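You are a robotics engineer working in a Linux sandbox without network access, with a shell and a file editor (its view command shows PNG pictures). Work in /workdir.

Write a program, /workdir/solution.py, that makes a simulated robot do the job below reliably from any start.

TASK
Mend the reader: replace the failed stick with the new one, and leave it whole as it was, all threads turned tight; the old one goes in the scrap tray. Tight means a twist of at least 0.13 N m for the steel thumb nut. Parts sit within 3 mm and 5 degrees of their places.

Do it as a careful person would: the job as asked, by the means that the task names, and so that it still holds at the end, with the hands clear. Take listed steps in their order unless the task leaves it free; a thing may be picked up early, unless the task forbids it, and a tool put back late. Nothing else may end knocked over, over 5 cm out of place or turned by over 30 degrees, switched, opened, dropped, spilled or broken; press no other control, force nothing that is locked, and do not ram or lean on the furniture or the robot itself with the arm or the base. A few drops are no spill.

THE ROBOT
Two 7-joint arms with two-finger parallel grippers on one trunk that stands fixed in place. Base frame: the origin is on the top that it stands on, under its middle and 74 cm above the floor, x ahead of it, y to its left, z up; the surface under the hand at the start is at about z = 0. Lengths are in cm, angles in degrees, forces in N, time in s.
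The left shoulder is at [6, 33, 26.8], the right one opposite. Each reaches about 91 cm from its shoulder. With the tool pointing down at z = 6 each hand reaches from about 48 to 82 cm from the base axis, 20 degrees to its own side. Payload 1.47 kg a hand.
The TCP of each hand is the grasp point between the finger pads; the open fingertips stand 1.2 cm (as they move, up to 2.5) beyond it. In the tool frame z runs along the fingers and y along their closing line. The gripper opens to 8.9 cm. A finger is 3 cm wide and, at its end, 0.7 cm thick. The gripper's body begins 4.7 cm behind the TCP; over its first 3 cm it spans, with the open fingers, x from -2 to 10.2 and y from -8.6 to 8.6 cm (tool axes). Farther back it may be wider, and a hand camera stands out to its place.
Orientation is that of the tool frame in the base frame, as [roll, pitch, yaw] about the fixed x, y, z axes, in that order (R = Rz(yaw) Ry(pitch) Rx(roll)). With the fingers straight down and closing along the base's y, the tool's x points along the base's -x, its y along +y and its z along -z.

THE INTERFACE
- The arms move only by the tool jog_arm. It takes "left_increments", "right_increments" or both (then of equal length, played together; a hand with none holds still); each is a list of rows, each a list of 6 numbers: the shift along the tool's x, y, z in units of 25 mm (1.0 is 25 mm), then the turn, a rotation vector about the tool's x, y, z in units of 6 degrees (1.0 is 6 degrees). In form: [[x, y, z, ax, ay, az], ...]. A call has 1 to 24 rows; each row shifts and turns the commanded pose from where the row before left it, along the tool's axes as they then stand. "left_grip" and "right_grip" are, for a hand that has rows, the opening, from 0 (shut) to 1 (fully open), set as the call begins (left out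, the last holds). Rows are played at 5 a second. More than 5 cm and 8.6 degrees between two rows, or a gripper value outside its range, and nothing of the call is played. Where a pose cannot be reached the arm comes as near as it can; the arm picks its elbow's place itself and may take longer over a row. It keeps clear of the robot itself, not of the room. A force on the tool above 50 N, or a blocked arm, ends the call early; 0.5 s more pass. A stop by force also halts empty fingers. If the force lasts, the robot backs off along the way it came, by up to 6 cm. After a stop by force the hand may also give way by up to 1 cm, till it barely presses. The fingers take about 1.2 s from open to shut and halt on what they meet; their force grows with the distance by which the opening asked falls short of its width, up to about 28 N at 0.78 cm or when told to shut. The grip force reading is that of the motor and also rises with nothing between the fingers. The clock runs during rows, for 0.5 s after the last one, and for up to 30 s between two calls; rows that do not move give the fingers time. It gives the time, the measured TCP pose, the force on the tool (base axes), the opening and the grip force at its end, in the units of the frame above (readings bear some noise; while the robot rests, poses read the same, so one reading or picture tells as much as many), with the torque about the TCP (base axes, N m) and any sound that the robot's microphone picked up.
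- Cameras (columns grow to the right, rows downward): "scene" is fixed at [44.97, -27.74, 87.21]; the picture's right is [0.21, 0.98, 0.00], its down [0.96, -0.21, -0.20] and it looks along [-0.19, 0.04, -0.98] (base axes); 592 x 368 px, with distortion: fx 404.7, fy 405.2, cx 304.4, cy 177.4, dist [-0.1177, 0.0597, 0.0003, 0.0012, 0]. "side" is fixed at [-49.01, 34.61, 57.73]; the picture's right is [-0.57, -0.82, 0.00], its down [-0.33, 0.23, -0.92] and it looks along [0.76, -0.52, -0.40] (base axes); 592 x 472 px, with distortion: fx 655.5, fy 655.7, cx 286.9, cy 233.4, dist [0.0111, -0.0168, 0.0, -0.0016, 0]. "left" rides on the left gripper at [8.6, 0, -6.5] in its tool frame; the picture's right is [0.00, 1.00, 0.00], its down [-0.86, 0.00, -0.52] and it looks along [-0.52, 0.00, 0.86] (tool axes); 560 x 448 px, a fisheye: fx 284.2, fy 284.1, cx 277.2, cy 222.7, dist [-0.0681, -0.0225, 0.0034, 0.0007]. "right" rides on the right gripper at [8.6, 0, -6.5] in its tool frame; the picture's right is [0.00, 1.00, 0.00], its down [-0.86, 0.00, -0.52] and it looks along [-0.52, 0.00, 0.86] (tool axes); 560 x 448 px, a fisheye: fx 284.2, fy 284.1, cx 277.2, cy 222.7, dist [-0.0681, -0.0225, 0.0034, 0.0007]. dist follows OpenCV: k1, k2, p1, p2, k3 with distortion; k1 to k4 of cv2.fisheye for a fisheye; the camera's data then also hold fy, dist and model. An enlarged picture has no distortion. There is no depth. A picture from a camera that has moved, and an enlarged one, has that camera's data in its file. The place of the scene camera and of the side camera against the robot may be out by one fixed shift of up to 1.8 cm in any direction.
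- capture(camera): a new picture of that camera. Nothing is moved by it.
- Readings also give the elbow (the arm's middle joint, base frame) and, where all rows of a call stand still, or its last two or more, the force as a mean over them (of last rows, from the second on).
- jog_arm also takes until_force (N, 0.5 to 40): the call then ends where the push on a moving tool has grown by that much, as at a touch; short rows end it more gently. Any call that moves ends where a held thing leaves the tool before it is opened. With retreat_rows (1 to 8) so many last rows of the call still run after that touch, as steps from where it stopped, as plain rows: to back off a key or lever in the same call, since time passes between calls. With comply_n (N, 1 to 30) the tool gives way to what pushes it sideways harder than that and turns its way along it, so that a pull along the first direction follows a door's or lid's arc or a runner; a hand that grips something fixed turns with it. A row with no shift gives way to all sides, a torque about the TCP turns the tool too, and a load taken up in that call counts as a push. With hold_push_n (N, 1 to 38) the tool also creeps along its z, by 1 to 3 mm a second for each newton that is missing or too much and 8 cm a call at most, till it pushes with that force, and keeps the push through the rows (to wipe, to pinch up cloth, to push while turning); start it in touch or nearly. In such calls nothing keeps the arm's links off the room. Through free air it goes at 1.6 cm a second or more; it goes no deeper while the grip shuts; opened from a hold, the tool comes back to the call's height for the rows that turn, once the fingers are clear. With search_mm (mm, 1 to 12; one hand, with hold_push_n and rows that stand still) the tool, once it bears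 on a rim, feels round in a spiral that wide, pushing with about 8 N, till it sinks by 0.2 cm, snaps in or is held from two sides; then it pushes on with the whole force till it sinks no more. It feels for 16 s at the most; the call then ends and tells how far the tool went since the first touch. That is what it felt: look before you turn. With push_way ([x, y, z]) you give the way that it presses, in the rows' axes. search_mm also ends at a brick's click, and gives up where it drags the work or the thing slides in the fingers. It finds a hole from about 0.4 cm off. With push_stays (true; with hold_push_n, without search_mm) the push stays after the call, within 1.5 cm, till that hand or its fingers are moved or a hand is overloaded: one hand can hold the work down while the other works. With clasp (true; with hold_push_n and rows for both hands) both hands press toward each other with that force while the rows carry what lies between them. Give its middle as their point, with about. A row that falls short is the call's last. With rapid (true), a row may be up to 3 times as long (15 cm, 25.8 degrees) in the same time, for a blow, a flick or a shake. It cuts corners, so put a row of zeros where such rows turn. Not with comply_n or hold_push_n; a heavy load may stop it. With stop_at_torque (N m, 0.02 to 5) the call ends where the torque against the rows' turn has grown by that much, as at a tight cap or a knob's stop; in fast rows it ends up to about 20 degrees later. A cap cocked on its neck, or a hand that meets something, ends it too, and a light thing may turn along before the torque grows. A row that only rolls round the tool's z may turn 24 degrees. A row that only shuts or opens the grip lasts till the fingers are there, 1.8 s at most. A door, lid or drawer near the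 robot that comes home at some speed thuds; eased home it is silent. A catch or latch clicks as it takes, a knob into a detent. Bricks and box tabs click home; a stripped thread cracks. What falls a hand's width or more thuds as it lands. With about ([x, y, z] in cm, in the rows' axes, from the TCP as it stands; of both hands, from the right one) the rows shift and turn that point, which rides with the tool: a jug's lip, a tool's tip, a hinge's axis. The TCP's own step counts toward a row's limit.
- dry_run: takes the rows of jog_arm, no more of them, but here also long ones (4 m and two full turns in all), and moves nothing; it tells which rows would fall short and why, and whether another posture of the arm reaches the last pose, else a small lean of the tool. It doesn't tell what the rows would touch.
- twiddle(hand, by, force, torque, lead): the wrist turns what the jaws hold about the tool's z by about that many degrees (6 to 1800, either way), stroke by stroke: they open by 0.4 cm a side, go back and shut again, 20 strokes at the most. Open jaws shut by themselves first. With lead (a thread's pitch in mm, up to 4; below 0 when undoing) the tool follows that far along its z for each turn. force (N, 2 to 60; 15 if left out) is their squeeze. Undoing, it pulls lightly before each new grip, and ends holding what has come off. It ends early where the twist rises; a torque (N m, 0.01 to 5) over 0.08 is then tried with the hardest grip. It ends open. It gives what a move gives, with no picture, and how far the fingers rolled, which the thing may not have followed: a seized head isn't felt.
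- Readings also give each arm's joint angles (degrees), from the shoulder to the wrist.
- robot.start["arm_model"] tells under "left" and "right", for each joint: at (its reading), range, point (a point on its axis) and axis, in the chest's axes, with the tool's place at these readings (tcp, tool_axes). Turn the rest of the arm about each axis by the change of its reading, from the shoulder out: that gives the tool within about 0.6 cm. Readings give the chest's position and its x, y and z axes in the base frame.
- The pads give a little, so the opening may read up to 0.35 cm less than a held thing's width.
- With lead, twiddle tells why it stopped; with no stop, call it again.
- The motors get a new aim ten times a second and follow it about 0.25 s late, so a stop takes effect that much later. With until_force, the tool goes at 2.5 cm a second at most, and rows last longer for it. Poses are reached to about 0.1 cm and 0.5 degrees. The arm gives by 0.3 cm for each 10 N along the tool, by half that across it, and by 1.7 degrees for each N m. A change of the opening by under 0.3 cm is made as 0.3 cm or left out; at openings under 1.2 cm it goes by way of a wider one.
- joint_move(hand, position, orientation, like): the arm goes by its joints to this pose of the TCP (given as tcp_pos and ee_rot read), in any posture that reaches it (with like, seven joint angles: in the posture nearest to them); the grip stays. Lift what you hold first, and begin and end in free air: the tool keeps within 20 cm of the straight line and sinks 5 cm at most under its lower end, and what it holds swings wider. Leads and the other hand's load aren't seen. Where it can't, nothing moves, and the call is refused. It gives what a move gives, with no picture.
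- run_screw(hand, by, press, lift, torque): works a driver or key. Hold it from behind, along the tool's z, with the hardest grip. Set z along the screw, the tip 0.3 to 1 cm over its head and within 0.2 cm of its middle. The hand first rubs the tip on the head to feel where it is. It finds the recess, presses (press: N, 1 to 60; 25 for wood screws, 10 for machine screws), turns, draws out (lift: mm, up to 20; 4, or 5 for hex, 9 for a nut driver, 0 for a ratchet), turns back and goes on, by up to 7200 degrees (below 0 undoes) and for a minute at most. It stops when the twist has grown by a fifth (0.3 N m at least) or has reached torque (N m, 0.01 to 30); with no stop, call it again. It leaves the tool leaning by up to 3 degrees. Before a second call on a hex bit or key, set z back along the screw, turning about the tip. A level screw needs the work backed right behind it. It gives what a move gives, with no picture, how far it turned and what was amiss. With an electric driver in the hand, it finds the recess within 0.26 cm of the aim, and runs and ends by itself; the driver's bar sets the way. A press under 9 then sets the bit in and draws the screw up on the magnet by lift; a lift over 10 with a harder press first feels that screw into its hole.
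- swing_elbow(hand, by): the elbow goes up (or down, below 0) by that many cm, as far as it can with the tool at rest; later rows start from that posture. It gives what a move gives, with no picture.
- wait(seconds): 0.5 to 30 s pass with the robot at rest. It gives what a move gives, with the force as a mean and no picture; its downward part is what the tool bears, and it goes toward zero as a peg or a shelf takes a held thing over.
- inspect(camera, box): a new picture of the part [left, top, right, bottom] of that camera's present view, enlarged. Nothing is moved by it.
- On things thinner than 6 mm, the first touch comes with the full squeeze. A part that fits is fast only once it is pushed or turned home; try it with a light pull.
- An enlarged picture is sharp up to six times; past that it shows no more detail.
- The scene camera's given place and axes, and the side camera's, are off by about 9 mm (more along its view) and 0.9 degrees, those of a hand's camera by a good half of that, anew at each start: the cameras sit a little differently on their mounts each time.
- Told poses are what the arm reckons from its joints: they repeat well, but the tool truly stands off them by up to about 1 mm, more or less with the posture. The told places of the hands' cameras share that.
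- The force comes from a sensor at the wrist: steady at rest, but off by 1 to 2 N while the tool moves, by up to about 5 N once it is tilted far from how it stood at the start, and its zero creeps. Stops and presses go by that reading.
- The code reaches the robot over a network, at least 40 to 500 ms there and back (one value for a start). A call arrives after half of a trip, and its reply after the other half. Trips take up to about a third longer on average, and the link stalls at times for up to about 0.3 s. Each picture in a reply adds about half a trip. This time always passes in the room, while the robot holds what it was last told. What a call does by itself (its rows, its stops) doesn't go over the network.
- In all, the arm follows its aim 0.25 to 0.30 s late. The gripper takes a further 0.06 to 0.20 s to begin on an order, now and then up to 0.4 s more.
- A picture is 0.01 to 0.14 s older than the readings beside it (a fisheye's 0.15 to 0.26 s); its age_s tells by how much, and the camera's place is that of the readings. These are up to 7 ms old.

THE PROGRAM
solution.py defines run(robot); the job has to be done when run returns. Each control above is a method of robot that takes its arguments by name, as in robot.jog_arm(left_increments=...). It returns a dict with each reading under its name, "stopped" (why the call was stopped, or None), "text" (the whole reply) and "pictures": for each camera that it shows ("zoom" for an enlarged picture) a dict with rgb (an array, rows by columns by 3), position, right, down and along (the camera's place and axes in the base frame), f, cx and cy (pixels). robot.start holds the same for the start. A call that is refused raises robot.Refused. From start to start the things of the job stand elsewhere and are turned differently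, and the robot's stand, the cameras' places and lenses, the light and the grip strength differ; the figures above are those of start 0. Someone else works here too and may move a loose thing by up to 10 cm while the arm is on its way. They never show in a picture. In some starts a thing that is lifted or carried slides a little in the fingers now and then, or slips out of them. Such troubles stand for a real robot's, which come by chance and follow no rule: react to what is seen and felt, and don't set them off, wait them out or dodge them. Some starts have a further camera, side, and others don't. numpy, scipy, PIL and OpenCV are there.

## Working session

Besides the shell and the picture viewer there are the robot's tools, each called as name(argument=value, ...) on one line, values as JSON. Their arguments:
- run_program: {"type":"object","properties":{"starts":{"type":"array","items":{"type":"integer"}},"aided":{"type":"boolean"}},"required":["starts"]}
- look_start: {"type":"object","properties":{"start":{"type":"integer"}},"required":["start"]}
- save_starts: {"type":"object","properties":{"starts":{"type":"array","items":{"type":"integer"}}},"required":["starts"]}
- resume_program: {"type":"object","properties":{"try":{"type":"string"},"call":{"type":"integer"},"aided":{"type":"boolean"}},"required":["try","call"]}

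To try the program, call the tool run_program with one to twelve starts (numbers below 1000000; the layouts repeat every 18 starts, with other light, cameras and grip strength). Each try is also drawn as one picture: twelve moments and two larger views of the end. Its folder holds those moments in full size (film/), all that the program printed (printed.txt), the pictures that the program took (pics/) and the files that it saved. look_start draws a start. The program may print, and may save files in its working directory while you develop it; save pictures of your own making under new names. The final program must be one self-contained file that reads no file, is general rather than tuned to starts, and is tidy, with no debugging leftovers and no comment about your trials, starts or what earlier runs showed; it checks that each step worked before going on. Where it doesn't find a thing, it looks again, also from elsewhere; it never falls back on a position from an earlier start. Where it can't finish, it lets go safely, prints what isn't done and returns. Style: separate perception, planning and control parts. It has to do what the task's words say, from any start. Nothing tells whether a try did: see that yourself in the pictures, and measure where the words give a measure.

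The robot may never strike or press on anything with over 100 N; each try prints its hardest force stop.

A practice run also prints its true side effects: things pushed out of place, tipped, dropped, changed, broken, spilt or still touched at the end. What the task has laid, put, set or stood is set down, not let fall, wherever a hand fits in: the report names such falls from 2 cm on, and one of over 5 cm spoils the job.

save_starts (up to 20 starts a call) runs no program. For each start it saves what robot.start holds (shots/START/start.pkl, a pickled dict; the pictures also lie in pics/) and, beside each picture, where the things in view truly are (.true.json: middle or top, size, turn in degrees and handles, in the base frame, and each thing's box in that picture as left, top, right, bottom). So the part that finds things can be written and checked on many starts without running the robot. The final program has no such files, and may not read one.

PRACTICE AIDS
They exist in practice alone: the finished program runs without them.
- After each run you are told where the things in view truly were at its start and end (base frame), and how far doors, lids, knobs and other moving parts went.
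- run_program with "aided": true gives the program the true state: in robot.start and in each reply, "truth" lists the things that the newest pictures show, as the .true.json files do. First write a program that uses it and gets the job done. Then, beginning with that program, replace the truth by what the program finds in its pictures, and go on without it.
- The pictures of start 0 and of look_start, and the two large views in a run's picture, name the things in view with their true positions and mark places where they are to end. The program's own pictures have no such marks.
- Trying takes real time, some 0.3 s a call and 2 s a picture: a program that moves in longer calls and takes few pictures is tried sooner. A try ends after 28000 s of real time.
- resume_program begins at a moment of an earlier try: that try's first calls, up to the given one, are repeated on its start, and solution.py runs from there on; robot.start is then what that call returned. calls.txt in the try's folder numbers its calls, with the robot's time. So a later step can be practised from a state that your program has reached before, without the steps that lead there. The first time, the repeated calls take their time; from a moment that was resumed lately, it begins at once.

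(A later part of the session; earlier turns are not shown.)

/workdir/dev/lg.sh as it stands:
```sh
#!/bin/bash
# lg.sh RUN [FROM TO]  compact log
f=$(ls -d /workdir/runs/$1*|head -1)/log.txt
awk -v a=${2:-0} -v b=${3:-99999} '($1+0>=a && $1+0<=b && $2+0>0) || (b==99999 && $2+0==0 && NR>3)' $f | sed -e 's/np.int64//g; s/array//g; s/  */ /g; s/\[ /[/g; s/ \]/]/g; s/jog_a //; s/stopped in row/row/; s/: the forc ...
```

```bash
cd /workdir && cat src/43_scout.py
```

```text
class Scout(Mover):
    """Looks for things, moving the cameras where it must."""

    FAINT, SURE, CLEAR = 0.33, 0.52, 0.74   # the ratings from which a thing is glimpsed, seen, and seen beyond doubt
    READER_SLACK = (0, 0, 0.15, 0.3, 0.3, 0)

    def __init__(self, robot):
        super().__init__(robot)
        self.overhead = Camera(robot, "scene", doubt=3.0)
        self.overhead_pose = self.overhead.first.pose
        self.parking = Parking(self.arms, self.world, self.floor)
        self.fallen = {}    # the parts that lie anyhow, each with the views that showed it

    def view(self, arm, points=None):
        """A view from a hand, or from the overhead camera if there is no arm."""
        if arm is None:
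            spheres = np.vstack([MAST[:-1]] + [each.chain.body(each.joints) for each in self.arms.values()])
            return self.overhead.view(self.overhead_pose, [Ball(ball[:3], ball[3] + 1.5) for ball in spheres], points)
        other = self.arms[other_hand(arm.name)]
        screens = [solid.grown(0.15) for solid in hand_solids(arm.pose, arm.opening)[:8]]
        if not other.at_rest:
            screens += [solid.grown(0.3) for solid in hand_solids(other.pose, other.opening)]
        return arm.camera.view(arm.pose @ arm.mount, screens, points, arm.pose)

    def all_but(self, name):
        """The other things, made a little larger so that none, and so no twin, can be taken for this one."""
        return [solid.grown(0.15) for solid in self.world.solids(without=[name, *self.world.riders(name)])]

    def rate(self, arm, name, guess, focus=None):
        """Looks closely for a thing at about this pose."""
        shape, doubt = self.world.shape(name), (arm.camera if arm else self.overhead).doubt
        view = self.view(arm, frame_of(shape, guess, 1.3) if focus is None else around(focus, 6.5, 4.2, 1))
        slack = self.READER_SLACK if name == "reader" and arm else STILL
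        ray = place_of(guess) - view.eye
        step = min(0.03 * np.linalg.norm(ray), 1.8)
        count = round(0.7 * doubt / step)
        if doubt:
            slack = (0, 0, 0.8 * step, 1, 1, 0)
        return best_of(identify(view, shape, shift(*k * step * unit(ray)) @ guess, self.all_but(name), slack)
                       for k in range(-count, count + 1))

    def sightings(self, arm, name, middle, reach):
        """Searches a whole picture for a thing and rates the likeliest places."""
        shape = self.world.shape(name)
        for _, guess in search(self.view(arm), shape, middle, reach):
            if self.world.knows(name):      # of the ways round that look alike, it is the nearest
                change = wrap(yaw_of(self.world.pose(name)) - yaw_of(guess))
                guess = guess @ turn(z=180 * (abs(change) > 90) if shape.repeat else change)
            yield self.rate(arm, name, guess)

    def note(self, name, sightings):
        """Takes the first clear sighting, or else the best one if that is good enough; gives its rating or 0."""
        best = Sighting(0.0, None)
        for sighting in sightings:
            best = best_of([best, sighting])
            if best.rating > self.CLEAR:
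                break
        if best.rating < self.SURE:
            return 0.0
        self.world.put(name, best.pose)
        return best.rating

    def spot(self, arm, name, middle, reach):
        return self.note(name, self.sightings(arm, name, middle, reach))

    def tour(self, places, height):
        """Brings an empty hand over each of the places that one can reach; yields its arm and the place."""
        for place in places:
            with contextlib.suppress(Unreachable):
                yield self.hover_over(place, height), place

    def find(self, arm, name):
        """Looks for a thing that is not where it was: nearby, from higher up, then all over the table."""
        last = self.world.pose(name)
        for height in (14, 22, 30):
            if arm.pose[2, 3] < height:
                arm.glide([lifted(arm.pose, height)])
            if self.spot(arm, name, place_of(last), 14):
                return
        if name in GRASPS and not arm.load:
            raise Dropped(f"the {name} is not where it was")
        self.discover(name)

    def discover(self, name):
        """Searches the table about the reader: from above, then with the hands where that left doubt."""
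        self.clear_view()
        middle = place_of(self.world.pose("reader")) if self.world.knows("reader") else np.array([28.0, -14.0, 0.0])
        rating = self.spot(None, name, middle, 40)
        if rating < self.CLEAR:
            places = ([place_of(self.world.pose(name))] if rating else []) + self.floor.least_known(middle)
            if not any(self.spot(arm, name, place, 18) for arm, place in self.tour(places, 27)):
                raise Failure(f"the {name} is nowhere to be seen")
        self.world.put(name, levelled(self.world.pose(name)))

    def locate(self, arm, name, focus=None):
        """Notes where a thing, with all that rides on it, is now; true if about where it was thought."""
        name = self.world.root(name)
        before = self.world.pose(name)
        if name in self.fallen:     # two views agree on it already, and glare may pale it in this one
            if not self.follow_fallen(arm, name, [before], self.fallen[name][:2], 0.55 * self.SURE):
                raise Dropped(f"the {name} is not where it fell")
        else:
            rating, pose = self.rate(arm, name, levelled(before), focus)
            if rating > self.FAINT and near(name, before, pose, 0.6, 3):    # where it is likely, a glimpse will do
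                rating = max(1.25 * rating, self.SURE)
            elsewhere = self.sightings(arm, name, place_of(before), 12)
            if not self.note(name, itertools.chain([Sighting(rating, pose)], elsewhere)):
                self.find(arm, name)
                return False
        return near(name, before, self.world.pose(name), 1.3, 8)

    def refit(self, arm, name, spans, *wider):
        """Looks how a part sits in its place or in the fingers; tells whether it was seen there.

        spans: how far to search.
        wider: further searches, each as its middle, its spans and the margin by which its fit has to be better.
        """
        guess, others = self.world.pose(name), self.world.solids(without=[name])
        shape = FALLEN_SHAPES[name] if name in self.fallen else SHAPES[name]
        view = self.view(arm, frame_of(shape, guess, 0.7))
        slack, best = (0.03, 0.03, 0.03, 0.3, 0.3, 0.3 * bool(shape.repeat)), Sighting(0.0, None)
        for middle, each, margin in ((STILL, spans, 1), *wider):
            if best.rating * margin < 1:
                rating, pose = best_fit(view, shape, nudge(guess, middle), each, slack, others)
                best = best_of([best, Sighting(rating / margin * (rating > self.SURE), pose)])
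        if best.rating:
            self.world.move(name, best.pose)
        return bool(best.rating)

    def candidates(self, arm, name, middle):
        """The three likeliest spots where a part may lie anyhow, each as its sightings and the close view."""
        shape, whole, spots = FALLEN_SHAPES[name], self.view(arm), []
        tops = self.floor.grid.grown(self.floor.terrain(self.world, without=[name]), shape.radius + 1)
        height_at = functools.partial(self.floor.grid.read, tops)
        for rough in distinct(whole, shape, search_fallen(whole, name, middle, 11, height_at, 4)):
            view = self.view(arm, frame_of(shape, rough, 2.2))
            sightings = best_first(fit_fallen([view], shape, guess, self.all_but(name), self.planner.random)
                                   for guess in [rough] + search_fallen(view, name, place_of(rough), 2.5, height_at, 1))
            if sightings[0].rating > self.SURE:
                spots.append((sightings, view))
        return sorted(spots, key=lambda spot: -spot[0][0].rating)[:3]

    def follow_fallen(self, arm, name, guesses, views, enough):
        """Adds a view to the earlier ones of a fallen part; notes the part if they all agree, and tells so."""
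        shape = FALLEN_SHAPES[name]
        views = [*views, self.view(arm, frame_of(shape, guesses[0], 2.2))]
        rating, pose = best_of(fit_fallen(views, shape, guess, self.all_but(name), self.planner.random)
                               for guess in guesses)
        if rating > enough:
            self.world.put(name, pose)
            self.fallen[name] = views
        return rating > enough

    def second_look(self, name, sightings, view):
        """Looks at such a spot from other sides; tells whether the part is there."""
        guesses = [sighting.pose for sighting in sightings]
        for side, enough in ((1, self.CLEAR), (-1, (self.CLEAR + self.SURE) / 2), (1.6, self.SURE)):
            with contextlib.suppress(Unreachable):
                arm = self.hover_over(place_of(guesses[0]), 12, yaw_of(view.tool) + side * np.array([70, 100, 130]))
                if self.follow_fallen(arm, name, guesses, [view], enough):
                    return True
        return False

    def find_fallen(self, name):
        """Looks for a part that lies anyhow, from all sides and then farther off, until two views agree on it."""
        world, last = self.world, self.world.pose(name)
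        for arm in self.arms.values():
            if arm.pose[2, 3] < 13:
                arm.glide([lifted(arm.pose, 13)], 1.5)
        offsets = np.vstack([[0, 0], polygon(0, 0, 6, 3), polygon(0, 0, 16, 6), polygon(0, 0, 30, 10)])
        if not any(self.second_look(name, *spot) for arm, place in self.tour(last[:2, 3] + offsets, 16)
                   for spot in self.candidates(arm, name, place)):
            raise Failure(f"the {name} is nowhere to be seen")
        if name in NUTS and world.pose(name)[:3, 2] @ last[:3, 2] < -0.5:      # its two faces look alike
            self.turn_over(name)
        if self.parking.lies_free(name):
            world.put(name, levelled(world.pose(name)))
            del self.fallen[name]

    def turn_over(self, nut):
        """Notes that a nut is the other way up than was thought."""
        self.world.move(nut, self.world.pose(nut) @ aslant(nut, 180))

    def map_table(self):
        self.clear_view()
        self.floor.forget()
        self.floor.update(self.view(None), self.world)

    def map_round(self, name):
        """Looks with a hand at the table round a part, where the robot hides it from the overhead camera."""
        place, reader = place_of(self.world.pose(name)), place_of(self.world.pose("reader"))
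        for share in (0.3, 0, 0.6):
            if self.floor.unseen_round(place, 8).any():
                for arm, _ in self.tour([place + share * (reader - place)], 24):
                    self.floor.update(self.view(arm), self.world, self.floor.unseen_round(place, 16))

    def align_overhead(self):
        """Corrects the overhead camera's place by the reader, which the hands have measured."""
        self.clear_view()
        measured = self.world.pose("reader")
        if self.spot(None, "reader", place_of(measured), 6):
            seen = flat(*place_of(self.world.pose("reader")), yaw_of(self.world.pose("reader")))
            if near("reader", measured, seen, 6, 3):
                self.overhead_pose, self.overhead.doubt = measured @ inverse(seen) @ self.overhead_pose, 0.0
        self.world.put("reader", measured)

    def calibrate(self, arm):
        """Finds how the hand's camera sits on the hand, from five views of the reader."""
        for _ in range(4):
            stations = self.planner.calibration_poses(arm.name, self.world.pose("reader"))
            self.travel(arm, raised(stations[0], 6), stations[0])
            if not self.spot(arm, "reader", place_of(self.world.pose("reader")), 7):
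                self.find(arm, "reader")
                continue
            shape, pose = self.world.shape("reader"), self.world.pose("reader")
            views, poses = [], []
            for station in self.planner.calibration_poses(arm.name, pose):
                if not self.travel(arm, self.planner.cleared(arm.name, station)):
                    continue
                view = self.view(arm, frame_of(shape, pose, 1.5))
                fit = fit_shape([view], shape, pose, (1.6, 1.6, 1.2, 0, 0, 2.5), (0, 0, 0, 1, 1, 0))
                if fit.found > self.SURE:
                    views.append(view)
                    poses.append(fit.pose)
                    pose = flat(*place_of(fit.pose), yaw_of(fit.pose))
            if len(views) >= 4:
                mount, pose, miss = fit_mount(views, shape, poses, arm.mount)
                if miss < 0.9:
                    arm.mount, arm.camera.doubt = mount, 0.0
                    self.world.put("reader", pose)
                    return
        raise Failure(f"the {arm.name} camera could not be calibrated")
```

```bash
cd /workdir && dev/lg.sh 062_start225 467 526 | cut -c1-250
```

```text
 467 854.8 REFIT old stick on tray True rating 0.98 moved [-0.03 0.02 0.04 0 0.3 0.07] 
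 467 854.8 CONFIRM True
 467 854.8 MOVE_PART True cpu 2.5
 467 854.8 ===== 10 lay the new stick in
 467 854.8 CHOOSE_VISIT ('left', (5))
 468 856.6 l 1 [0 0 0 0 0 0] grip=3.2 -> [25.0, -33.88, 7.61] [179.8, 0.4, 89.4] F [-0.5, 0.2, -0.2] T [-0.03, -0.09, 0.0] w 3.2 
 468 856.6 ROUTE ('left', ([10.53, -22.53, 7.47]), 'top 18.7 cost 5.7')
 468 856.6 APPROACH (([96., 0., -11., 98., 0., 82., 167.]), '4.4')
 469 859.4 l 17 [12.98 -15.14 -1.36 1.12 -13.61 7.26] -> [13.12, -25.16, 18.78] [180.0, 11.3, 83.7] F [-0.6, 0.3, -0.6] T [-0.06, -0.1, 0.03] w 3.2 q [98 17 -18 106 11 47 159] 
 469 859.4 ROUTE ('left', ([10.53, -22.53, 7.47]), 'top 18.8 cost 4.4')
 469 859.4 APPROACH (([94., 0., -9., 98., 0., 82., 167.]), '4.4')
 469 859.4 ROUTE ('left', ([11.83, -14.63, 34.]), 'top 34.0 cost 1.0')
 469 859.4 ROUTE ('left', ([13.12, -25.16, 34.]), 'top 34.0 cost 2.4')
 469 859.4 ROUTE ('left', ([11.83, -14.63, 34.]), 'top 42.0 cost 1.9')
 469 859.4 ROUTE ('left', ([11.83, -14.63, 34.]), 'top 34.0 cost 0.0')
 469 859.4 ROUTE ('left', ([11.83, -14.63, 34.]), 'top 42.0 cost 1.9')
 469 859.4 ROUTE ('left', ([11.83, -14.63, 34.]), 'top 34.0 cost 0.0')
 470 863.0 l 11 [8.49 -2.44 -16.28 0 11.3 0] -> [11.95, -14.78, 33.99] [180.0, -0.3, 83.8] F [-0.3, 0.3, -0.2] T [-0.05, -0.06, 0.0] w 3.2 q [100 1 -17 98 0 82 167] 
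 471 864.1 joint l 1 [0 0 0 0 0 0] -> [9.88, -14.86, 33.96] [180.0, -0.3, 82.1] F [-0.3, 0.4, -0.5] T [-0.07, -0.05, 0.0] w 3.2 q [101 0 -15 98 0 82 167] 
 471 864.1 ROUTE ('left', ([10.53, -22.53, 7.47]), 'top 34.0 cost 4.4')
 472 867.6 l 14 [-4.68 1.69 27.1 0 -14.09 0.01] -> [10.51, -22.59, 7.45] [-179.8, 14.1, 82.1] F [-0.6, 0.3, -0.2] T [-0.07, -0.1, 0.03] w 3.2 q [96 22 -11 121 17 25 154] 
 472 867.6 TRAVEL True cpu 1.1
 473 867.6 RATE new stick left 1.00 [10.45 -23.14 0] yaw -97.8 moved [0.02 0.01 0 0 0 0.14] 
 473 867.6 LOCATE True
 474 870.1 l 6 [0.51 0.01 2.03 -0.09 0.03 -0.13] force=6 -> [10.57, -22.6, 5.37] [-179.8, 14.1, 82.1] F [-0.8, 0.5, -0.1] T [-0.09, -0.13, 0.04] w 3.2 
 475 872.3 l 8 [0.6 -0.01 2.33 -0.07 0.03 -0.03] force=5 -> [10.57, -22.56, 2.95] [-179.8, 14.1, 82.1] F [-0.6, 0.5, -0.1] T [-0.09, -0.09, 0.03] w 3.2 
 475 872.3 COME_DOWN True
 476 873.7 l 1 [0 0 0 0 0 0] grip=1.2 -> [10.56, -22.56, 2.97] [179.7, 14.0, 82.0] F [-0.5, 0.4, 0.0] T [-0.06, -0.1, 0.03] w 2.18 
 476 873.7 CLOSE_ON True
 477 875.2 l 10 [-0.54 0.02 -2.14 -0.22 0.02 0.12] force=9 -> [10.58, -22.55, 4.37] [179.7, 14.0, 82.0] F [-0.4, 0.6, -0.4] T [-0.11, -0.07, 0.02] w 1.21 STOP row 6 (left hand): the held thing left the tool; the commanded pose is 
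 478 876.4 wait ([-0.6, 0.3, -0.3], [-0.07, -0.1, 0.02]) ([-0.8, -0.4, 0.5], [0.06, -0.12, 0.0]) 
 479 877.8 l 1 [0 0 0 0 0 0] grip=3.2 -> [10.58, -22.55, 4.37] [179.7, 14.0, 82.0] F [-0.6, 0.3, -0.5] T [-0.08, -0.1, 0.02] w 3.2 
 479 877.8 FAIL in move_part the new stick slipped out of the fingers
 479 877.8 PRINT Trouble: the new stick slipped out of the fingers; looking for it.
 480 879.8 l 7 [-2.09 0.04 -8.37 0 0 0] -> [10.56, -22.61, 13.05] [179.7, 14.0, 82.0] F [-0.7, 0.3, -0.2] T [-0.06, -0.11, 0.03] w 3.2 q [98 16 -14 119 12 32 158] 
 480 879.8 CHOOSE_VISIT ('right', (2))
 480 879.8 ROUTE ('left', ([-39.03, 59.01, 34.]), 'top 103.5 cost 125.3')
 480 879.8 APPROACH (([-151., 0., 1., 98., 0., 82., 0]), '0.0')
 480 879.8 ROUTE ('left', ([9.92, -14.83, 34.]), 'top 34.0 cost 1.1')
 480 879.8 ROUTE ('left', ([10.56, -22.61, 34.]), 'top 34.0 cost 1.3')
 480 879.8 ROUTE ('left', ([9.92, -14.83, 34.]), 'top 42.0 cost 5.1')
 480 879.8 ROUTE ('left', ([9.92, -14.83, 34.]), 'top 34.0 cost 0.0')
 480 879.8 ROUTE ('left', ([9.92, -14.83, 34.]), 'top 42.0 cost 2.0')
 480 879.8 ROUTE ('left', ([9.92, -14.83, 34.]), 'top 34.0 cost 0.0')
 481 884.1 l 14 [4.65 -1.66 -21.76 0.3 14. 0.04] -> [9.91, -14.84, 34.08] [-180.0, 0.0, 82.0] F [-0.6, 0.3, -0.3] T [-0.04, -0.09, 0.0] w 3.2 q [98 0 -13 98 0 82 167] 
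 482 894.3 joint l 1 [0 0 0 0 0 0] -> [-35.59, 57.03, 33.98] [179.7, 0.1, 150.0] F [-0.6, 0.6, -0.3] T [-0.1, -0.1, 0.0] w 3.2 q [-129 0 -21 98 0 82 0] 
 482 894.3 ROUTE ('left', ([-39.03, 59.01, 34.]), 'top 34.0 cost 0.0')
 483 896.4 l 7 [3.99 0 -0.01 0.09 0.03 0] -> [-39.07, 59.02, 34.01] [180.0, -0.3, 149.9] F [-0.7, 0.2, -0.6] T [-0.03, -0.12, 0.0] w 3.2 
 483 896.4 TRAVEL True
 483 896.4 ROUTE ('right', ([10.51, -23.14, 16.]), 'top 34.0 cost 47.5')
 483 896.4 APPROACH (([127., -50., -38., 128., -28., 95., 8.]), '22.6')
 483 896.4 ROUTE ('right', ([-35.55, -57.03, 34.]), 'top 34.0 cost 0.0')
 483 896.4 ROUTE ('right', ([-39. , -59.03, 34.05]), 'top 34.0 cost 0.0')
 483 896.4 ROUTE ('right', ([-35.55, -57.03, 34.]), 'top 34.0 cost 0.0')
 483 896.4 ROUTE ('right', ([-35.55, -57.03, 34.]), 'top 34.0 cost 0.0')
 483 896.4 ROUTE ('right', ([-35.55, -57.03, 34.]), 'top 34.0 cost 0.0')
 483 896.4 ROUTE ('right', ([-35.55, -57.03, 34.]), 'top 34.0 cost 0.0')
 484 899.2 r 7 [-4. -0.04 0 0.03 -0.06 0] -> [-35.51, -57.05, 34.03] [179.9, -0.1, -150.0] F [-0.4, -0.1, 0.9] T [0.02, -0.07, 0.01] w 0.0 
 485 905.1 joint r 1 [0 0 0 0 0 0] -> [18.5, -5.69, 33.99] [179.8, 0.2, 90.2] F [-0.5, 0.0, 0.6] T [0.02, -0.08, 0.0] w 0.0 q [130 -52 -39 127 -30 97 10] 
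 485 905.1 ROUTE ('right', ([10.51, -23.14, 16.]), 'top 34.0 cost 22.6')
 486 909.5 r 14 [-17.38 -8.05 18.02 0.06 0.06 0.06] -> [11.07, -21.89, 17.2] [179.8, 0.1, 90.1] F [-0.4, -0.3, 0.5] T [0.05, -0.07, 0.0] w 0.0 q [50 -91 12 176 12 95 -40] 
 486 909.5 ROUTE ('right', ([10.51, -23.14, 16.]), 'top 17.2 cost 24.8')
 486 909.5 APPROACH (([123., -48., -36., 128., -26., 94., 5.]), '22.6')
 486 909.5 ROUTE ('right', ([18.46, -5.7 , 34.]), 'top 34.0 cost 0.0')
 486 909.5 ROUTE ('right', ([11.07, -21.89, 34.]), 'top 34.0 cost 0.0')
 486 909.5 ROUTE ('right', ([18.46, -5.7 , 34.]), 'top 34.0 cost 0.0')
 486 909.5 ROUTE ('right', ([18.46, -5.7 , 34.]), 'top 34.0 cost 0.0')
 486 909.5 ROUTE ('right', ([18.46, -5.7 , 34.]), 'top 34.0 cost 0.0')
 486 909.5 ROUTE ('right', ([18.46, -5.7 , 34.]), 'top 34.0 cost 0.1')
 487 913.7 r 14 [16.16 7.45 -16.8 0.2 0.1 0] -> [18.58, -5.76, 34.11] [-179.9, -0.1, 90.1] F [-0.3, -0.1, 0.4] T [0.02, -0.05, 0.0] w 0.0 q [40 -37 17 129 10 86 -37] 
 488 916.0 joint r 1 [0 0 0 0 0 0] -> [18.51, -5.68, 33.96] [-179.8, -0.2, 89.7] F [-0.7, -0.2, 0.6] T [0.05, -0.1, 0.01] w 0.0 q [118 -46 -34 128 -23 92 2] 
 488 916.0 ROUTE ('right', ([10.51, -23.14, 16.]), 'top 34.0 cost 22.9')
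 489 920.2 r 14 [-17.49 -7.9 17.97 -0.06 -0.06 -0.09] -> [11.14, -21.9, 17.33] [-180.0, 0.0, 89.8] F [-0.3, -0.2, 0.3] T [0.05, -0.05, 0.0] w 0.0 q [50 -90 11 176 12 94 -39] 
 489 920.2 ROUTE ('right', ([10.51, -23.14, 16.]), 'top 17.3 cost 24.9')
 489 920.2 APPROACH (([129., -51., -38., 127., -29., 96., 9.]), '22.5')
 489 920.2 ROUTE ('right', ([18.62, -5.77, 34.]), 'top 34.0 cost 0.0')
 489 920.2 ROUTE ('right', ([11.14, -21.9 , 34.]), 'top 34.0 cost 0.0')
 489 920.2 ROUTE ('right', ([18.62, -5.77, 34.]), 'top 34.0 cost 0.0')
 489 920.2 ROUTE ('right', ([18.62, -5.77, 34.]), 'top 34.0 cost 0.0')
 489 920.2 ROUTE ('right', ([18.62, -5.77, 34.]), 'top 34.0 cost 0.0')
 489 920.2 ROUTE ('right', ([18.62, -5.77, 34.]), 'top 34.0 cost 0.1')
 490 924.4 r 14 [16.15 7.42 -16.67 0 0 0] -> [18.54, -5.73, 34.0] [-180.0, 0.0, 89.7] F [-0.4, -0.2, 0.3] T [0.06, -0.07, 0.01] w 0.0 q [41 -37 17 129 10 86 -36] 
 491 926.9 joint r 1 [0 0 0 0 0 0] -> [18.44, -5.7, 33.93] [-179.9, 0.0, 90.0] F [-0.6, -0.1, 0.4] T [0.03, -0.1, 0.01] w 0.0 q [130 -52 -39 127 -30 96 10] 
 491 926.9 ROUTE ('right', ([10.51, -23.14, 16.]), 'top 33.9 cost 22.6')
 492 931.3 r 14 [-17.43 -7.95 17.99 -0.03 0 0] -> [11.17, -21.88, 17.31] [-179.9, -0.1, 90.0] F [-0.6, -0.4, 0.4] T [0.07, -0.09, 0.0] w 0.0 q [49 -90 12 176 12 94 -40] 
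 492 931.3 TRAVEL BLOCKED cpu 2.7
 492 931.3 CHOOSE_VISIT ('right', (0))
 492 931.3 ROUTE ('right', ([10.51, -23.14, 16.]), 'top 17.3 cost 41.0')
 492 931.3 APPROACH (([128., -51., -38., 128., -28., 95., 98.]), '23.8')
 492 931.3 ROUTE ('right', ([18.66, -5.79, 34.]), 'top 34.0 cost 0.0')
 492 931.3 ROUTE ('right', ([11.17, -21.88, 34.]), 'top 34.0 cost 0.0')
 492 931.3 ROUTE ('right', ([18.66, -5.79, 34.]), 'top 34.0 cost 0.0')
 492 931.3 ROUTE ('right', ([18.66, -5.79, 34.]), 'top 34.0 cost 0.0')
 492 931.3 ROUTE ('right', ([18.66, -5.79, 34.]), 'top 34.0 cost 0.0')
 492 931.3 ROUTE ('right', ([18.66, -5.79, 34.]), 'top 34.0 cost 0.1')
 493 935.5 r 14 [16.11 7.47 -16.68 -0.1 -0.1 0] -> [18.61, -5.72, 34.01] [-179.9, -0.1, 90.0] F [-0.5, -0.3, 0.1] T [0.04, -0.08, 0.01] w 0.0 q [40 -37 17 129 10 86 -36] 
 494 939.0 joint r 1 [0 0 0 0 0 0] -> [18.48, -5.69, 34.0] [-179.8, 0.0, 0.0] F [-0.8, -0.2, 0.3] T [0.04, -0.13, 0.02] w 0.0 q [134 -54 -40 127 -32 98 102] 
 494 939.0 ROUTE ('right', ([10.51, -23.14, 16.]), 'top 34.0 cost 23.9')
 495 942.0 r 14 [-7.98 17.47 17.97 -0.06 0 0] -> [11.31, -21.32, 17.87] [-179.7, 0.0, 0.0] F [-0.3, 0.0, 0.3] T [0.01, -0.04, 0.01] w 0.0 q [110 -98 -29 172 -30 105 106] 
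 495 942.0 ROUTE ('right', ([10.51, -23.14, 16.]), 'top 17.9 cost 23.9')
 495 942.0 APPROACH (([129., -51., -38., 127., -29., 96., 99.]), '23.8')
 495 942.0 ROUTE ('right', ([18.42, -5.68, 34.]), 'top 34.0 cost 0.1')
 495 942.0 ROUTE ('right', ([11.31, -21.32, 34.]), 'top 34.0 cost 0.0')
 495 942.0 ROUTE ('right', ([18.42, -5.68, 34.]), 'top 34.0 cost 0.1')
 495 942.0 ROUTE ('right', ([18.42, -5.68, 34.]), 'top 34.0 cost 0.1')
 495 942.0 ROUTE ('right', ([18.42, -5.68, 34.]), 'top 34.0 cost 0.3')
 495 942.0 ROUTE ('right', ([18.42, -5.68, 34.]), 'top 42.0 cost 3.5')
 496 946.2 r 14 [7.11 -15.68 -16.08 -0.3 0 0] -> [18.45, -5.53, 34.01] [179.8, 0.0, 0.0] F [-0.9, -0.3, 0.2] T [0.05, -0.15, 0.01] w 0.0 q [134 -54 -40 127 -31 98 102] 
 497 947.2 joint r 1 [0 0 0 0 0 0] -> [18.46, -5.65, 33.99] [179.9, 0.0, 0.0] F [-0.8, -0.4, 0.6] T [0.06, -0.12, 0.01] w 0.0 q [127 -50 -38 128 -28 95 98] 
 497 947.2 ROUTE ('right', ([10.51, -23.14, 16.]), 'top 34.0 cost 23.8')
 498 951.4 r 14 [-7.97 17.43 18.01 0.03 0 0] -> [10.87, -22.42, 16.63] [179.9, 0.0, 0.0] F [-1.1, 0.0, 0.1] T [0.02, -0.16, 0.01] w 0.0 q [52 -93 10 177 10 96 52] 
 498 951.4 ROUTE ('right', ([10.51, -23.14, 16.]), 'top 16.6 cost 26.3')
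 498 951.4 APPROACH (([127., -50., -38., 128., -28., 95., 98.]), '23.8')
 498 951.4 ROUTE ('right', ([18.55, -5.74, 34.]), 'top 34.0 cost 0.0')
 498 951.4 ROUTE ('right', ([10.87, -22.42, 34.]), 'top 34.0 cost 0.0')
 498 951.4 ROUTE ('right', ([18.55, -5.74, 34.]), 'top 34.0 cost 0.0')
 498 951.4 ROUTE ('right', ([18.55, -5.74, 34.]), 'top 34.0 cost 0.0')
 498 951.4 ROUTE ('right', ([18.55, -5.74, 34.]), 'top 34.0 cost 0.0')
 498 951.4 ROUTE ('right', ([18.55, -5.74, 34.]), 'top 34.0 cost 0.1')
 499 955.6 r 14 [7.68 -16.66 -17.39 0.1 0 0] -> [18.52, -5.75, 34.0] [179.9, 0.1, 0.0] F [-0.5, -0.1, 0.1] T [0.03, -0.08, 0.0] w 0.0 q [42 -37 16 129 10 86 54] 
 500 957.9 joint r 1 [0 0 0 0 0 0] -> [18.5, -5.7, 34.0] [-179.9, -0.1, -0.1] F [-0.6, -0.2, 0.4] T [0.04, -0.09, -0.01] w 0.0 q [120 -46 -34 128 -24 92 93] 
 500 957.9 ROUTE ('right', ([10.51, -23.14, 16.]), 'top 34.0 cost 24.1')
 501 960.8 r 14 [-7.98 17.45 17.98 -0.03 -0.03 -0.03] -> [11.3, -21.4, 17.78] [-179.8, -0.1, -0.1] F [-0.4, -0.2, -0.1] T [0.05, -0.07, 0.0] w 0.0 q [100 -94 -24 173 -24 100 98] 
 501 960.8 TRAVEL BLOCKED cpu 2.8
 501 960.8 CHOOSE_VISIT ('right', (4))
 501 960.8 ROUTE ('right', ([10.51, -23.14, 16.]), 'top 17.8 cost 42.9')
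 501 960.8 APPROACH (([126., -50., -37., 128., -28., 95., -82.]), '23.9')
 501 960.8 ROUTE ('right', ([18.48, -5.71, 34.]), 'top 34.0 cost 0.1')
 501 960.8 ROUTE ('right', ([11.3, -21.4, 34.]), 'top 34.0 cost 0.0')
 501 960.8 ROUTE ('right', ([18.48, -5.71, 34.]), 'top 34.0 cost 0.1')
 501 960.8 ROUTE ('right', ([18.48, -5.71, 34.]), 'top 34.0 cost 0.0')
 501 960.8 ROUTE ('right', ([18.48, -5.71, 34.]), 'top 34.0 cost 0.1')
 501 960.8 ROUTE ('right', ([18.48, -5.71, 34.]), 'top 34.0 cost 0.8')
 502 965.1 r 14 [7.16 -15.74 -16.18 -0.2 -0.1 0] -> [18.52, -5.61, 34.01] [179.9, -0.1, -0.1] F [-0.7, -0.6, 0.5] T [0.09, -0.11, 0.01] w 0.0 q [120 -46 -34 128 -24 92 93] 
 503 969.3 joint r 1 [0 0 0 0 0 0] -> [18.54, -5.69, 33.97] [179.9, -0.1, -180.0] F [-1.0, -0.3, 0.1] T [0.05, -0.15, 0.01] w 0.0 q [122 -48 -36 128 -26 93 -85] 
 503 969.3 ROUTE ('right', ([10.51, -23.14, 16.]), 'top 34.0 cost 24.0')
 504 973.2 r 14 [7.98 -17.45 17.98 0.03 -0.03 0] -> [11.15, -21.86, 17.28] [179.8, -0.1, 179.9] F [-0.6, -0.1, 0.6] T [0.03, -0.1, -0.01] w 0.0 q [69 -89 -4 176 -3 93 -111] 
 504 973.2 ROUTE ('right', ([10.51, -23.14, 16.]), 'top 17.3 cost 27.1')
 504 973.2 APPROACH (([128., -51., -38., 128., -29., 96., -81.]), '23.8')
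 504 973.2 ROUTE ('right', ([18.6 , -5.76, 34.]), 'top 34.0 cost 0.1')
 504 973.2 ROUTE ('right', ([11.15, -21.86, 34.]), 'top 34.0 cost 0.1')
 504 973.2 ROUTE ('right', ([18.6 , -5.76, 34.]), 'top 34.0 cost 0.1')
 504 973.2 ROUTE ('right', ([18.6 , -5.76, 34.]), 'top 34.0 cost 0.1')
 504 973.2 ROUTE ('right', ([18.6 , -5.76, 34.]), 'top 34.0 cost 0.6')
 504 973.2 ROUTE ('right', ([18.6 , -5.76, 34.]), 'top 34.0 cost 0.1')
 505 977.5 r 14 [-7.4 16.14 -16.7 0.2 -0.1 0] -> [18.48, -5.63, 33.96] [-179.6, -0.1, 179.9] F [-0.9, 0.3, 0.5] T [-0.02, -0.17, 0.0] w 0.0 q [72 -34 -5 129 -3 85 -111] 
 506 979.3 joint r 1 [0 0 0 0 0 0] -> [18.52, -5.75, 33.99] [179.9, -0.1, -179.9] F [-0.6, -0.3, 0.4] T [0.05, -0.09, 0.0] w 0.0 q [124 -49 -37 128 -27 94 -84] 
 506 979.3 ROUTE ('right', ([10.51, -23.14, 16.]), 'top 34.0 cost 23.9')
 507 983.2 r 14 [7.99 -17.42 17.99 0.03 -0.03 0.03] -> [11.1, -21.79, 17.29] [179.9, -0.1, -179.9] F [-0.8, -0.3, 0.6] T [0.05, -0.12, 0.01] w 0.0 q [71 -89 -4 176 -4 93 -110] 
 507 983.2 ROUTE ('right', ([10.51, -23.14, 16.]), 'top 17.3 cost 27.0')
 507 983.2 APPROACH (([128., -51., -38., 128., -28., 96., -82.]), '23.8')
 507 983.2 ROUTE ('right', ([18.43, -5.69, 34.]), 'top 34.0 cost 0.0')
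 507 983.2 ROUTE ('right', ([11.1 , -21.79, 34.]), 'top 34.0 cost 0.0')
 507 983.2 ROUTE ('right', ([18.43, -5.69, 34.]), 'top 34.0 cost 0.0')
 507 983.2 ROUTE ('right', ([18.43, -5.69, 34.]), 'top 34.0 cost 0.0')
 507 983.2 ROUTE ('right', ([18.43, -5.69, 34.]), 'top 34.0 cost 0.6')
 507 983.2 ROUTE ('right', ([18.43, -5.69, 34.]), 'top 34.0 cost 0.0')
 508 987.4 r 14 [-7.34 16.11 -16.7 0.1 -0.1 0] -> [18.45, -5.68, 34.01] [-180.0, -0.1, -179.9] F [-0.9, -0.3, 0.4] T [0.05, -0.13, -0.01] w 0.0 q [74 -35 -6 130 -3 85 -111] 
 509 989.1 joint r 1 [0 0 0 0 0 0] -> [18.48, -5.72, 33.97] [-180.0, 0.0, -180.0] F [-0.7, -0.1, 0.5] T [0.02, -0.11, 0.0] w 0.0 q [124 -48 -36 128 -26 94 -84] 
 509 989.1 ROUTE ('right', ([10.51, -23.14, 16.]), 'top 34.0 cost 23.9')
 510 993.0 r 14 [7.98 -17.42 17.99 0 0 0] -> [11.09, -21.84, 17.28] [179.9, 0.0, -180.0] F [-0.7, -0.3, 0.6] T [0.06, -0.11, 0.0] w 0.0 q [68 -89 -2 176 -2 93 -112] 
 510 993.0 TRAVEL BLOCKED cpu 2.7
 510 993.0 CHOOSE_VISIT ('right', (2))
 510 993.0 ROUTE ('right', ([16.51, -23.14, 16.]), 'top 17.3 cost 2.1')
 510 993.0 APPROACH (([100., -48., -36., 128., -26., 93., -17.]), '1.7')
 511 998.4 r 23 [-4.62 2.67 1.28 0.1 -0.08 90] -> [16.57, -23.1, 16.04] [-179.8, 0.2, 90.3] F [-0.7, -0.3, 0.1] T [0.04, -0.11, 0.0] w 0.0 q [34 -81 9 177 9 84 -56] 
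 511 998.4 TRAVEL True
 512 998.4 SEARCH_FALLEN new stick [16.51 -23.14] 7 []
 513 998.4 FALLEN new stick 1 0.90 [10.27 -23.17 -0.2] yaw -96.7 lean 0.3 
 513 998.4 FALLEN new stick 1 0.87 [10.28 -23.17 -0.2] yaw -96.7 lean 0.3 
 516 998.4 CHOOSE_VISIT ('right', (1))
 516 998.4 ROUTE ('right', ([10.27, -23.17, 12.]), 'top 16.0 cost 127.5')
 516 998.4 APPROACH (([153., -22., -65., 106., 160., -84., 82.]), '23.6')
 516 998.4 ROUTE ('right', ([27.91, -12.49, 34.]), 'top 34.0 cost 0.0')
 516 998.4 ROUTE ('right', ([16.57, -23.1 , 34.]), 'top 34.0 cost 0.0')
 516 998.4 ROUTE ('right', ([27.91, -12.49, 34.]), 'top 34.0 cost 0.0')
 516 998.4 ROUTE ('right', ([27.91, -12.49, 34.]), 'top 34.0 cost 0.0')
 516 998.4 ROUTE ('right', ([27.91, -12.49, 34.]), 'top 34.0 cost 0.0')
 516 998.4 ROUTE ('right', ([27.91, -12.49, 34.]), 'top 34.0 cost 0.0')
 517 1021.8 r 14 [10.54 11.4 -18.03 -0.06 0.06 -0.21] -> [27.95, -12.47, 33.99] [-179.8, 0.2, 90.3] F [-0.8, 0.1, -0.2] T [-0.01, -0.11, 0.01] w 0.0 q [29 -35 10 129 6 86 -54] 
 518 1026.7 joint r 1 [0 0 0 0 0 0] -> [17.96, -5.51, 34.0] [179.9, 0.2, -169.6] F [-0.6, -0.3, 0.4] T [0.05, -0.09, 0.01] w 0.0 q [150 -20 -64 106 162 -84 78] 
 518 1026.7 ROUTE ('right', ([10.27, -23.17, 12.]), 'top 34.0 cost 23.5')
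 519 1030.0 r 17 [10.79 -16.03 21.96 0.03 0.06 0.03] -> [11.04, -21.32, 14.34] [179.9, 0.2, -169.6] F [-0.8, -0.1, 0.1] T [0.02, -0.13, 0.0] w 0.0 q [123 -44 -32 164 154 -58 102] 
 519 1030.0 ROUTE ('right', ([10.27, -23.17, 12.]), 'top 14.3 cost 23.5')
 519 1030.0 APPROACH (([159., -27., -65., 106., 155., -86., 87.]), '23.6')
 519 1030.0 ROUTE ('right', ([17.89, -5.45, 34.]), 'top 34.0 cost 10.3')
 519 1030.0 ROUTE ('right', ([11.04, -21.32, 34.]), 'top 34.0 cost 11.8')
 519 1030.0 ROUTE ('right', ([17.89, -5.45, 34.]), 'top 34.0 cost 11.3')
 519 1030.0 ROUTE ('right', ([17.89, -5.45, 34.]), 'top 34.0 cost 13.5')
 519 1030.0 ROUTE ('right', ([17.89, -5.45, 34.]), 'top 34.0 cost 25.3')
 519 1030.0 ROUTE ('right', ([17.89, -5.45, 34.]), 'top 34.0 cost 22.1')
 520 1034.1 r 14 [-9.65 14.39 -19.63 0.1 0.2 0] -> [17.99, -5.37, 33.95] [179.9, -0.4, -169.6] F [-0.7, -0.2, 0.1] T [0.03, -0.11, 0.0] w 0.0 q [150 -19 -66 105 163 -83 77] 
 521 1035.1 joint r 1 [0 0 0 0 0 0] -> [17.95, -5.48, 34.03] [180.0, 0.1, -169.6] F [-0.7, -0.2, 0.5] T [0.06, -0.11, -0.01] w 0.0 q [156 -24 -65 106 158 -85 84] 
 521 1035.1 ROUTE ('right', ([10.27, -23.17, 12.]), 'top 34.0 cost 23.6')
 522 1038.4 r 17 [10.76 -16.02 22. 0 0.03 0.03] -> [11.03, -21.33, 14.28] [180.0, 0.1, -169.6] F [-0.6, 0.0, 0.3] T [0.01, -0.08, 0.0] w 0.0 q [127 -46 -34 164 152 -60 106] 
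 522 1038.4 ROUTE ('right', ([10.27, -23.17, 12.]), 'top 14.3 cost 23.6')
 522 1038.4 APPROACH (([129., -10., -54., 105., 172., -81., 66.]), '23.5')
 522 1038.4 ROUTE ('right', ([17.88, -5.44, 34.]), 'top 34.0 cost 10.0')
 522 1038.4 ROUTE ('right', ([11.03, -21.33, 34.]), 'top 34.0 cost 13.1')
 522 1038.4 ROUTE ('right', ([17.88, -5.44, 34.]), 'top 34.0 cost 12.8')
 522 1038.4 ROUTE ('right', ([17.88, -5.44, 34.]), 'top 34.0 cost 11.2')
 522 1038.4 ROUTE ('right', ([17.88, -5.44, 34.]), 'top 34.0 cost 25.4')
 522 1038.4 ROUTE ('right', ([17.88, -5.44, 34.]), 'top 34.0 cost 20.8')
 523 1042.6 r 14 [-9.63 14.39 -19.71 0 0.1 0] -> [17.95, -5.49, 34.01] [180.0, 0.1, -169.6] F [-0.8, 0.1, 0.3] T [0.0, -0.11, -0.01] w 0.0 q [155 -24 -65 106 158 -85 83] 
 524 1043.9 joint r 1 [0 0 0 0 0 0] -> [17.97, -5.46, 34.03] [179.9, 0.2, -169.6] F [-0.7, -0.1, 0.4] T [0.01, -0.1, -0.01] w 0.0 q [130 -10 -54 104 171 -81 67] 
 524 1043.9 ROUTE ('right', ([10.27, -23.17, 12.]), 'top 34.0 cost 23.5')
 525 1047.2 r 17 [10.79 -16.04 21.97 0.03 0.06 0.03] -> [11.1, -21.21, 14.49] [179.9, 0.2, -169.6] F [-0.4, -0.2, 0.5] T [0.02, -0.06, 0.01] w 0.0 q [114 -40 -27 162 159 -56 94] 
 525 1047.2 TRAVEL BLOCKED cpu 2.7
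 525 1047.2 FAIL in choose_visit no hand reaches there
 525 1047.2 FAIL in choose_visit no hand reaches there
 525 1047.2 CHOOSE_VISIT ('right', (2))
 525 1047.2 ROUTE ('right', ([10.27, -23.17, 12.]), 'top 14.5 cost 22.3')
 525 1047.2 APPROACH (([173., -45., -61., 109., 141., -95., -1.]), '22.5')
 526 1049.2 r 23 [1.82 -0.19 2.49 -0.09 0.29 -107.9] -> [10.98, -21.5, 14.16] [179.9, -0.2, -153.6] F [-0.7, 0.1, 0.3] T [0.0, -0.11, 0.01] w 0.0 q [120 -43 -31 164 156 -58 83] 
 526 1049.2 ROUTE ('right', ([10.27, -23.17, 12.]), 'top 14.2 cost 22.3')
 526 1049.2 APPROACH (([148., -18., -64., 105., 164., -83., -31.]), '21.7')
 526 1049.2 ROUTE ('right', ([17.93, -5.46, 34.]), 'top 34.0 cost 10.6')
 526 1049.2 ROUTE ('right', ([10.98, -21.5 , 34.]), 'top 34.0 cost 11.6')
 526 1049.2 ROUTE ('right', ([17.93, -5.46, 34.]), 'top 34.0 cost 10.7')
 526 1049.2 ROUTE ('right', ([17.93, -5.46, 34.]), 'top 34.0 cost 16.2')
 526 1049.2 ROUTE ('right', ([17.93, -5.46, 34.]), 'top 34.0 cost 25.2')
 526 1049.2 ROUTE ('right', ([17.93, -5.46, 34.]), 'top 34.0 cost 22.1')
```

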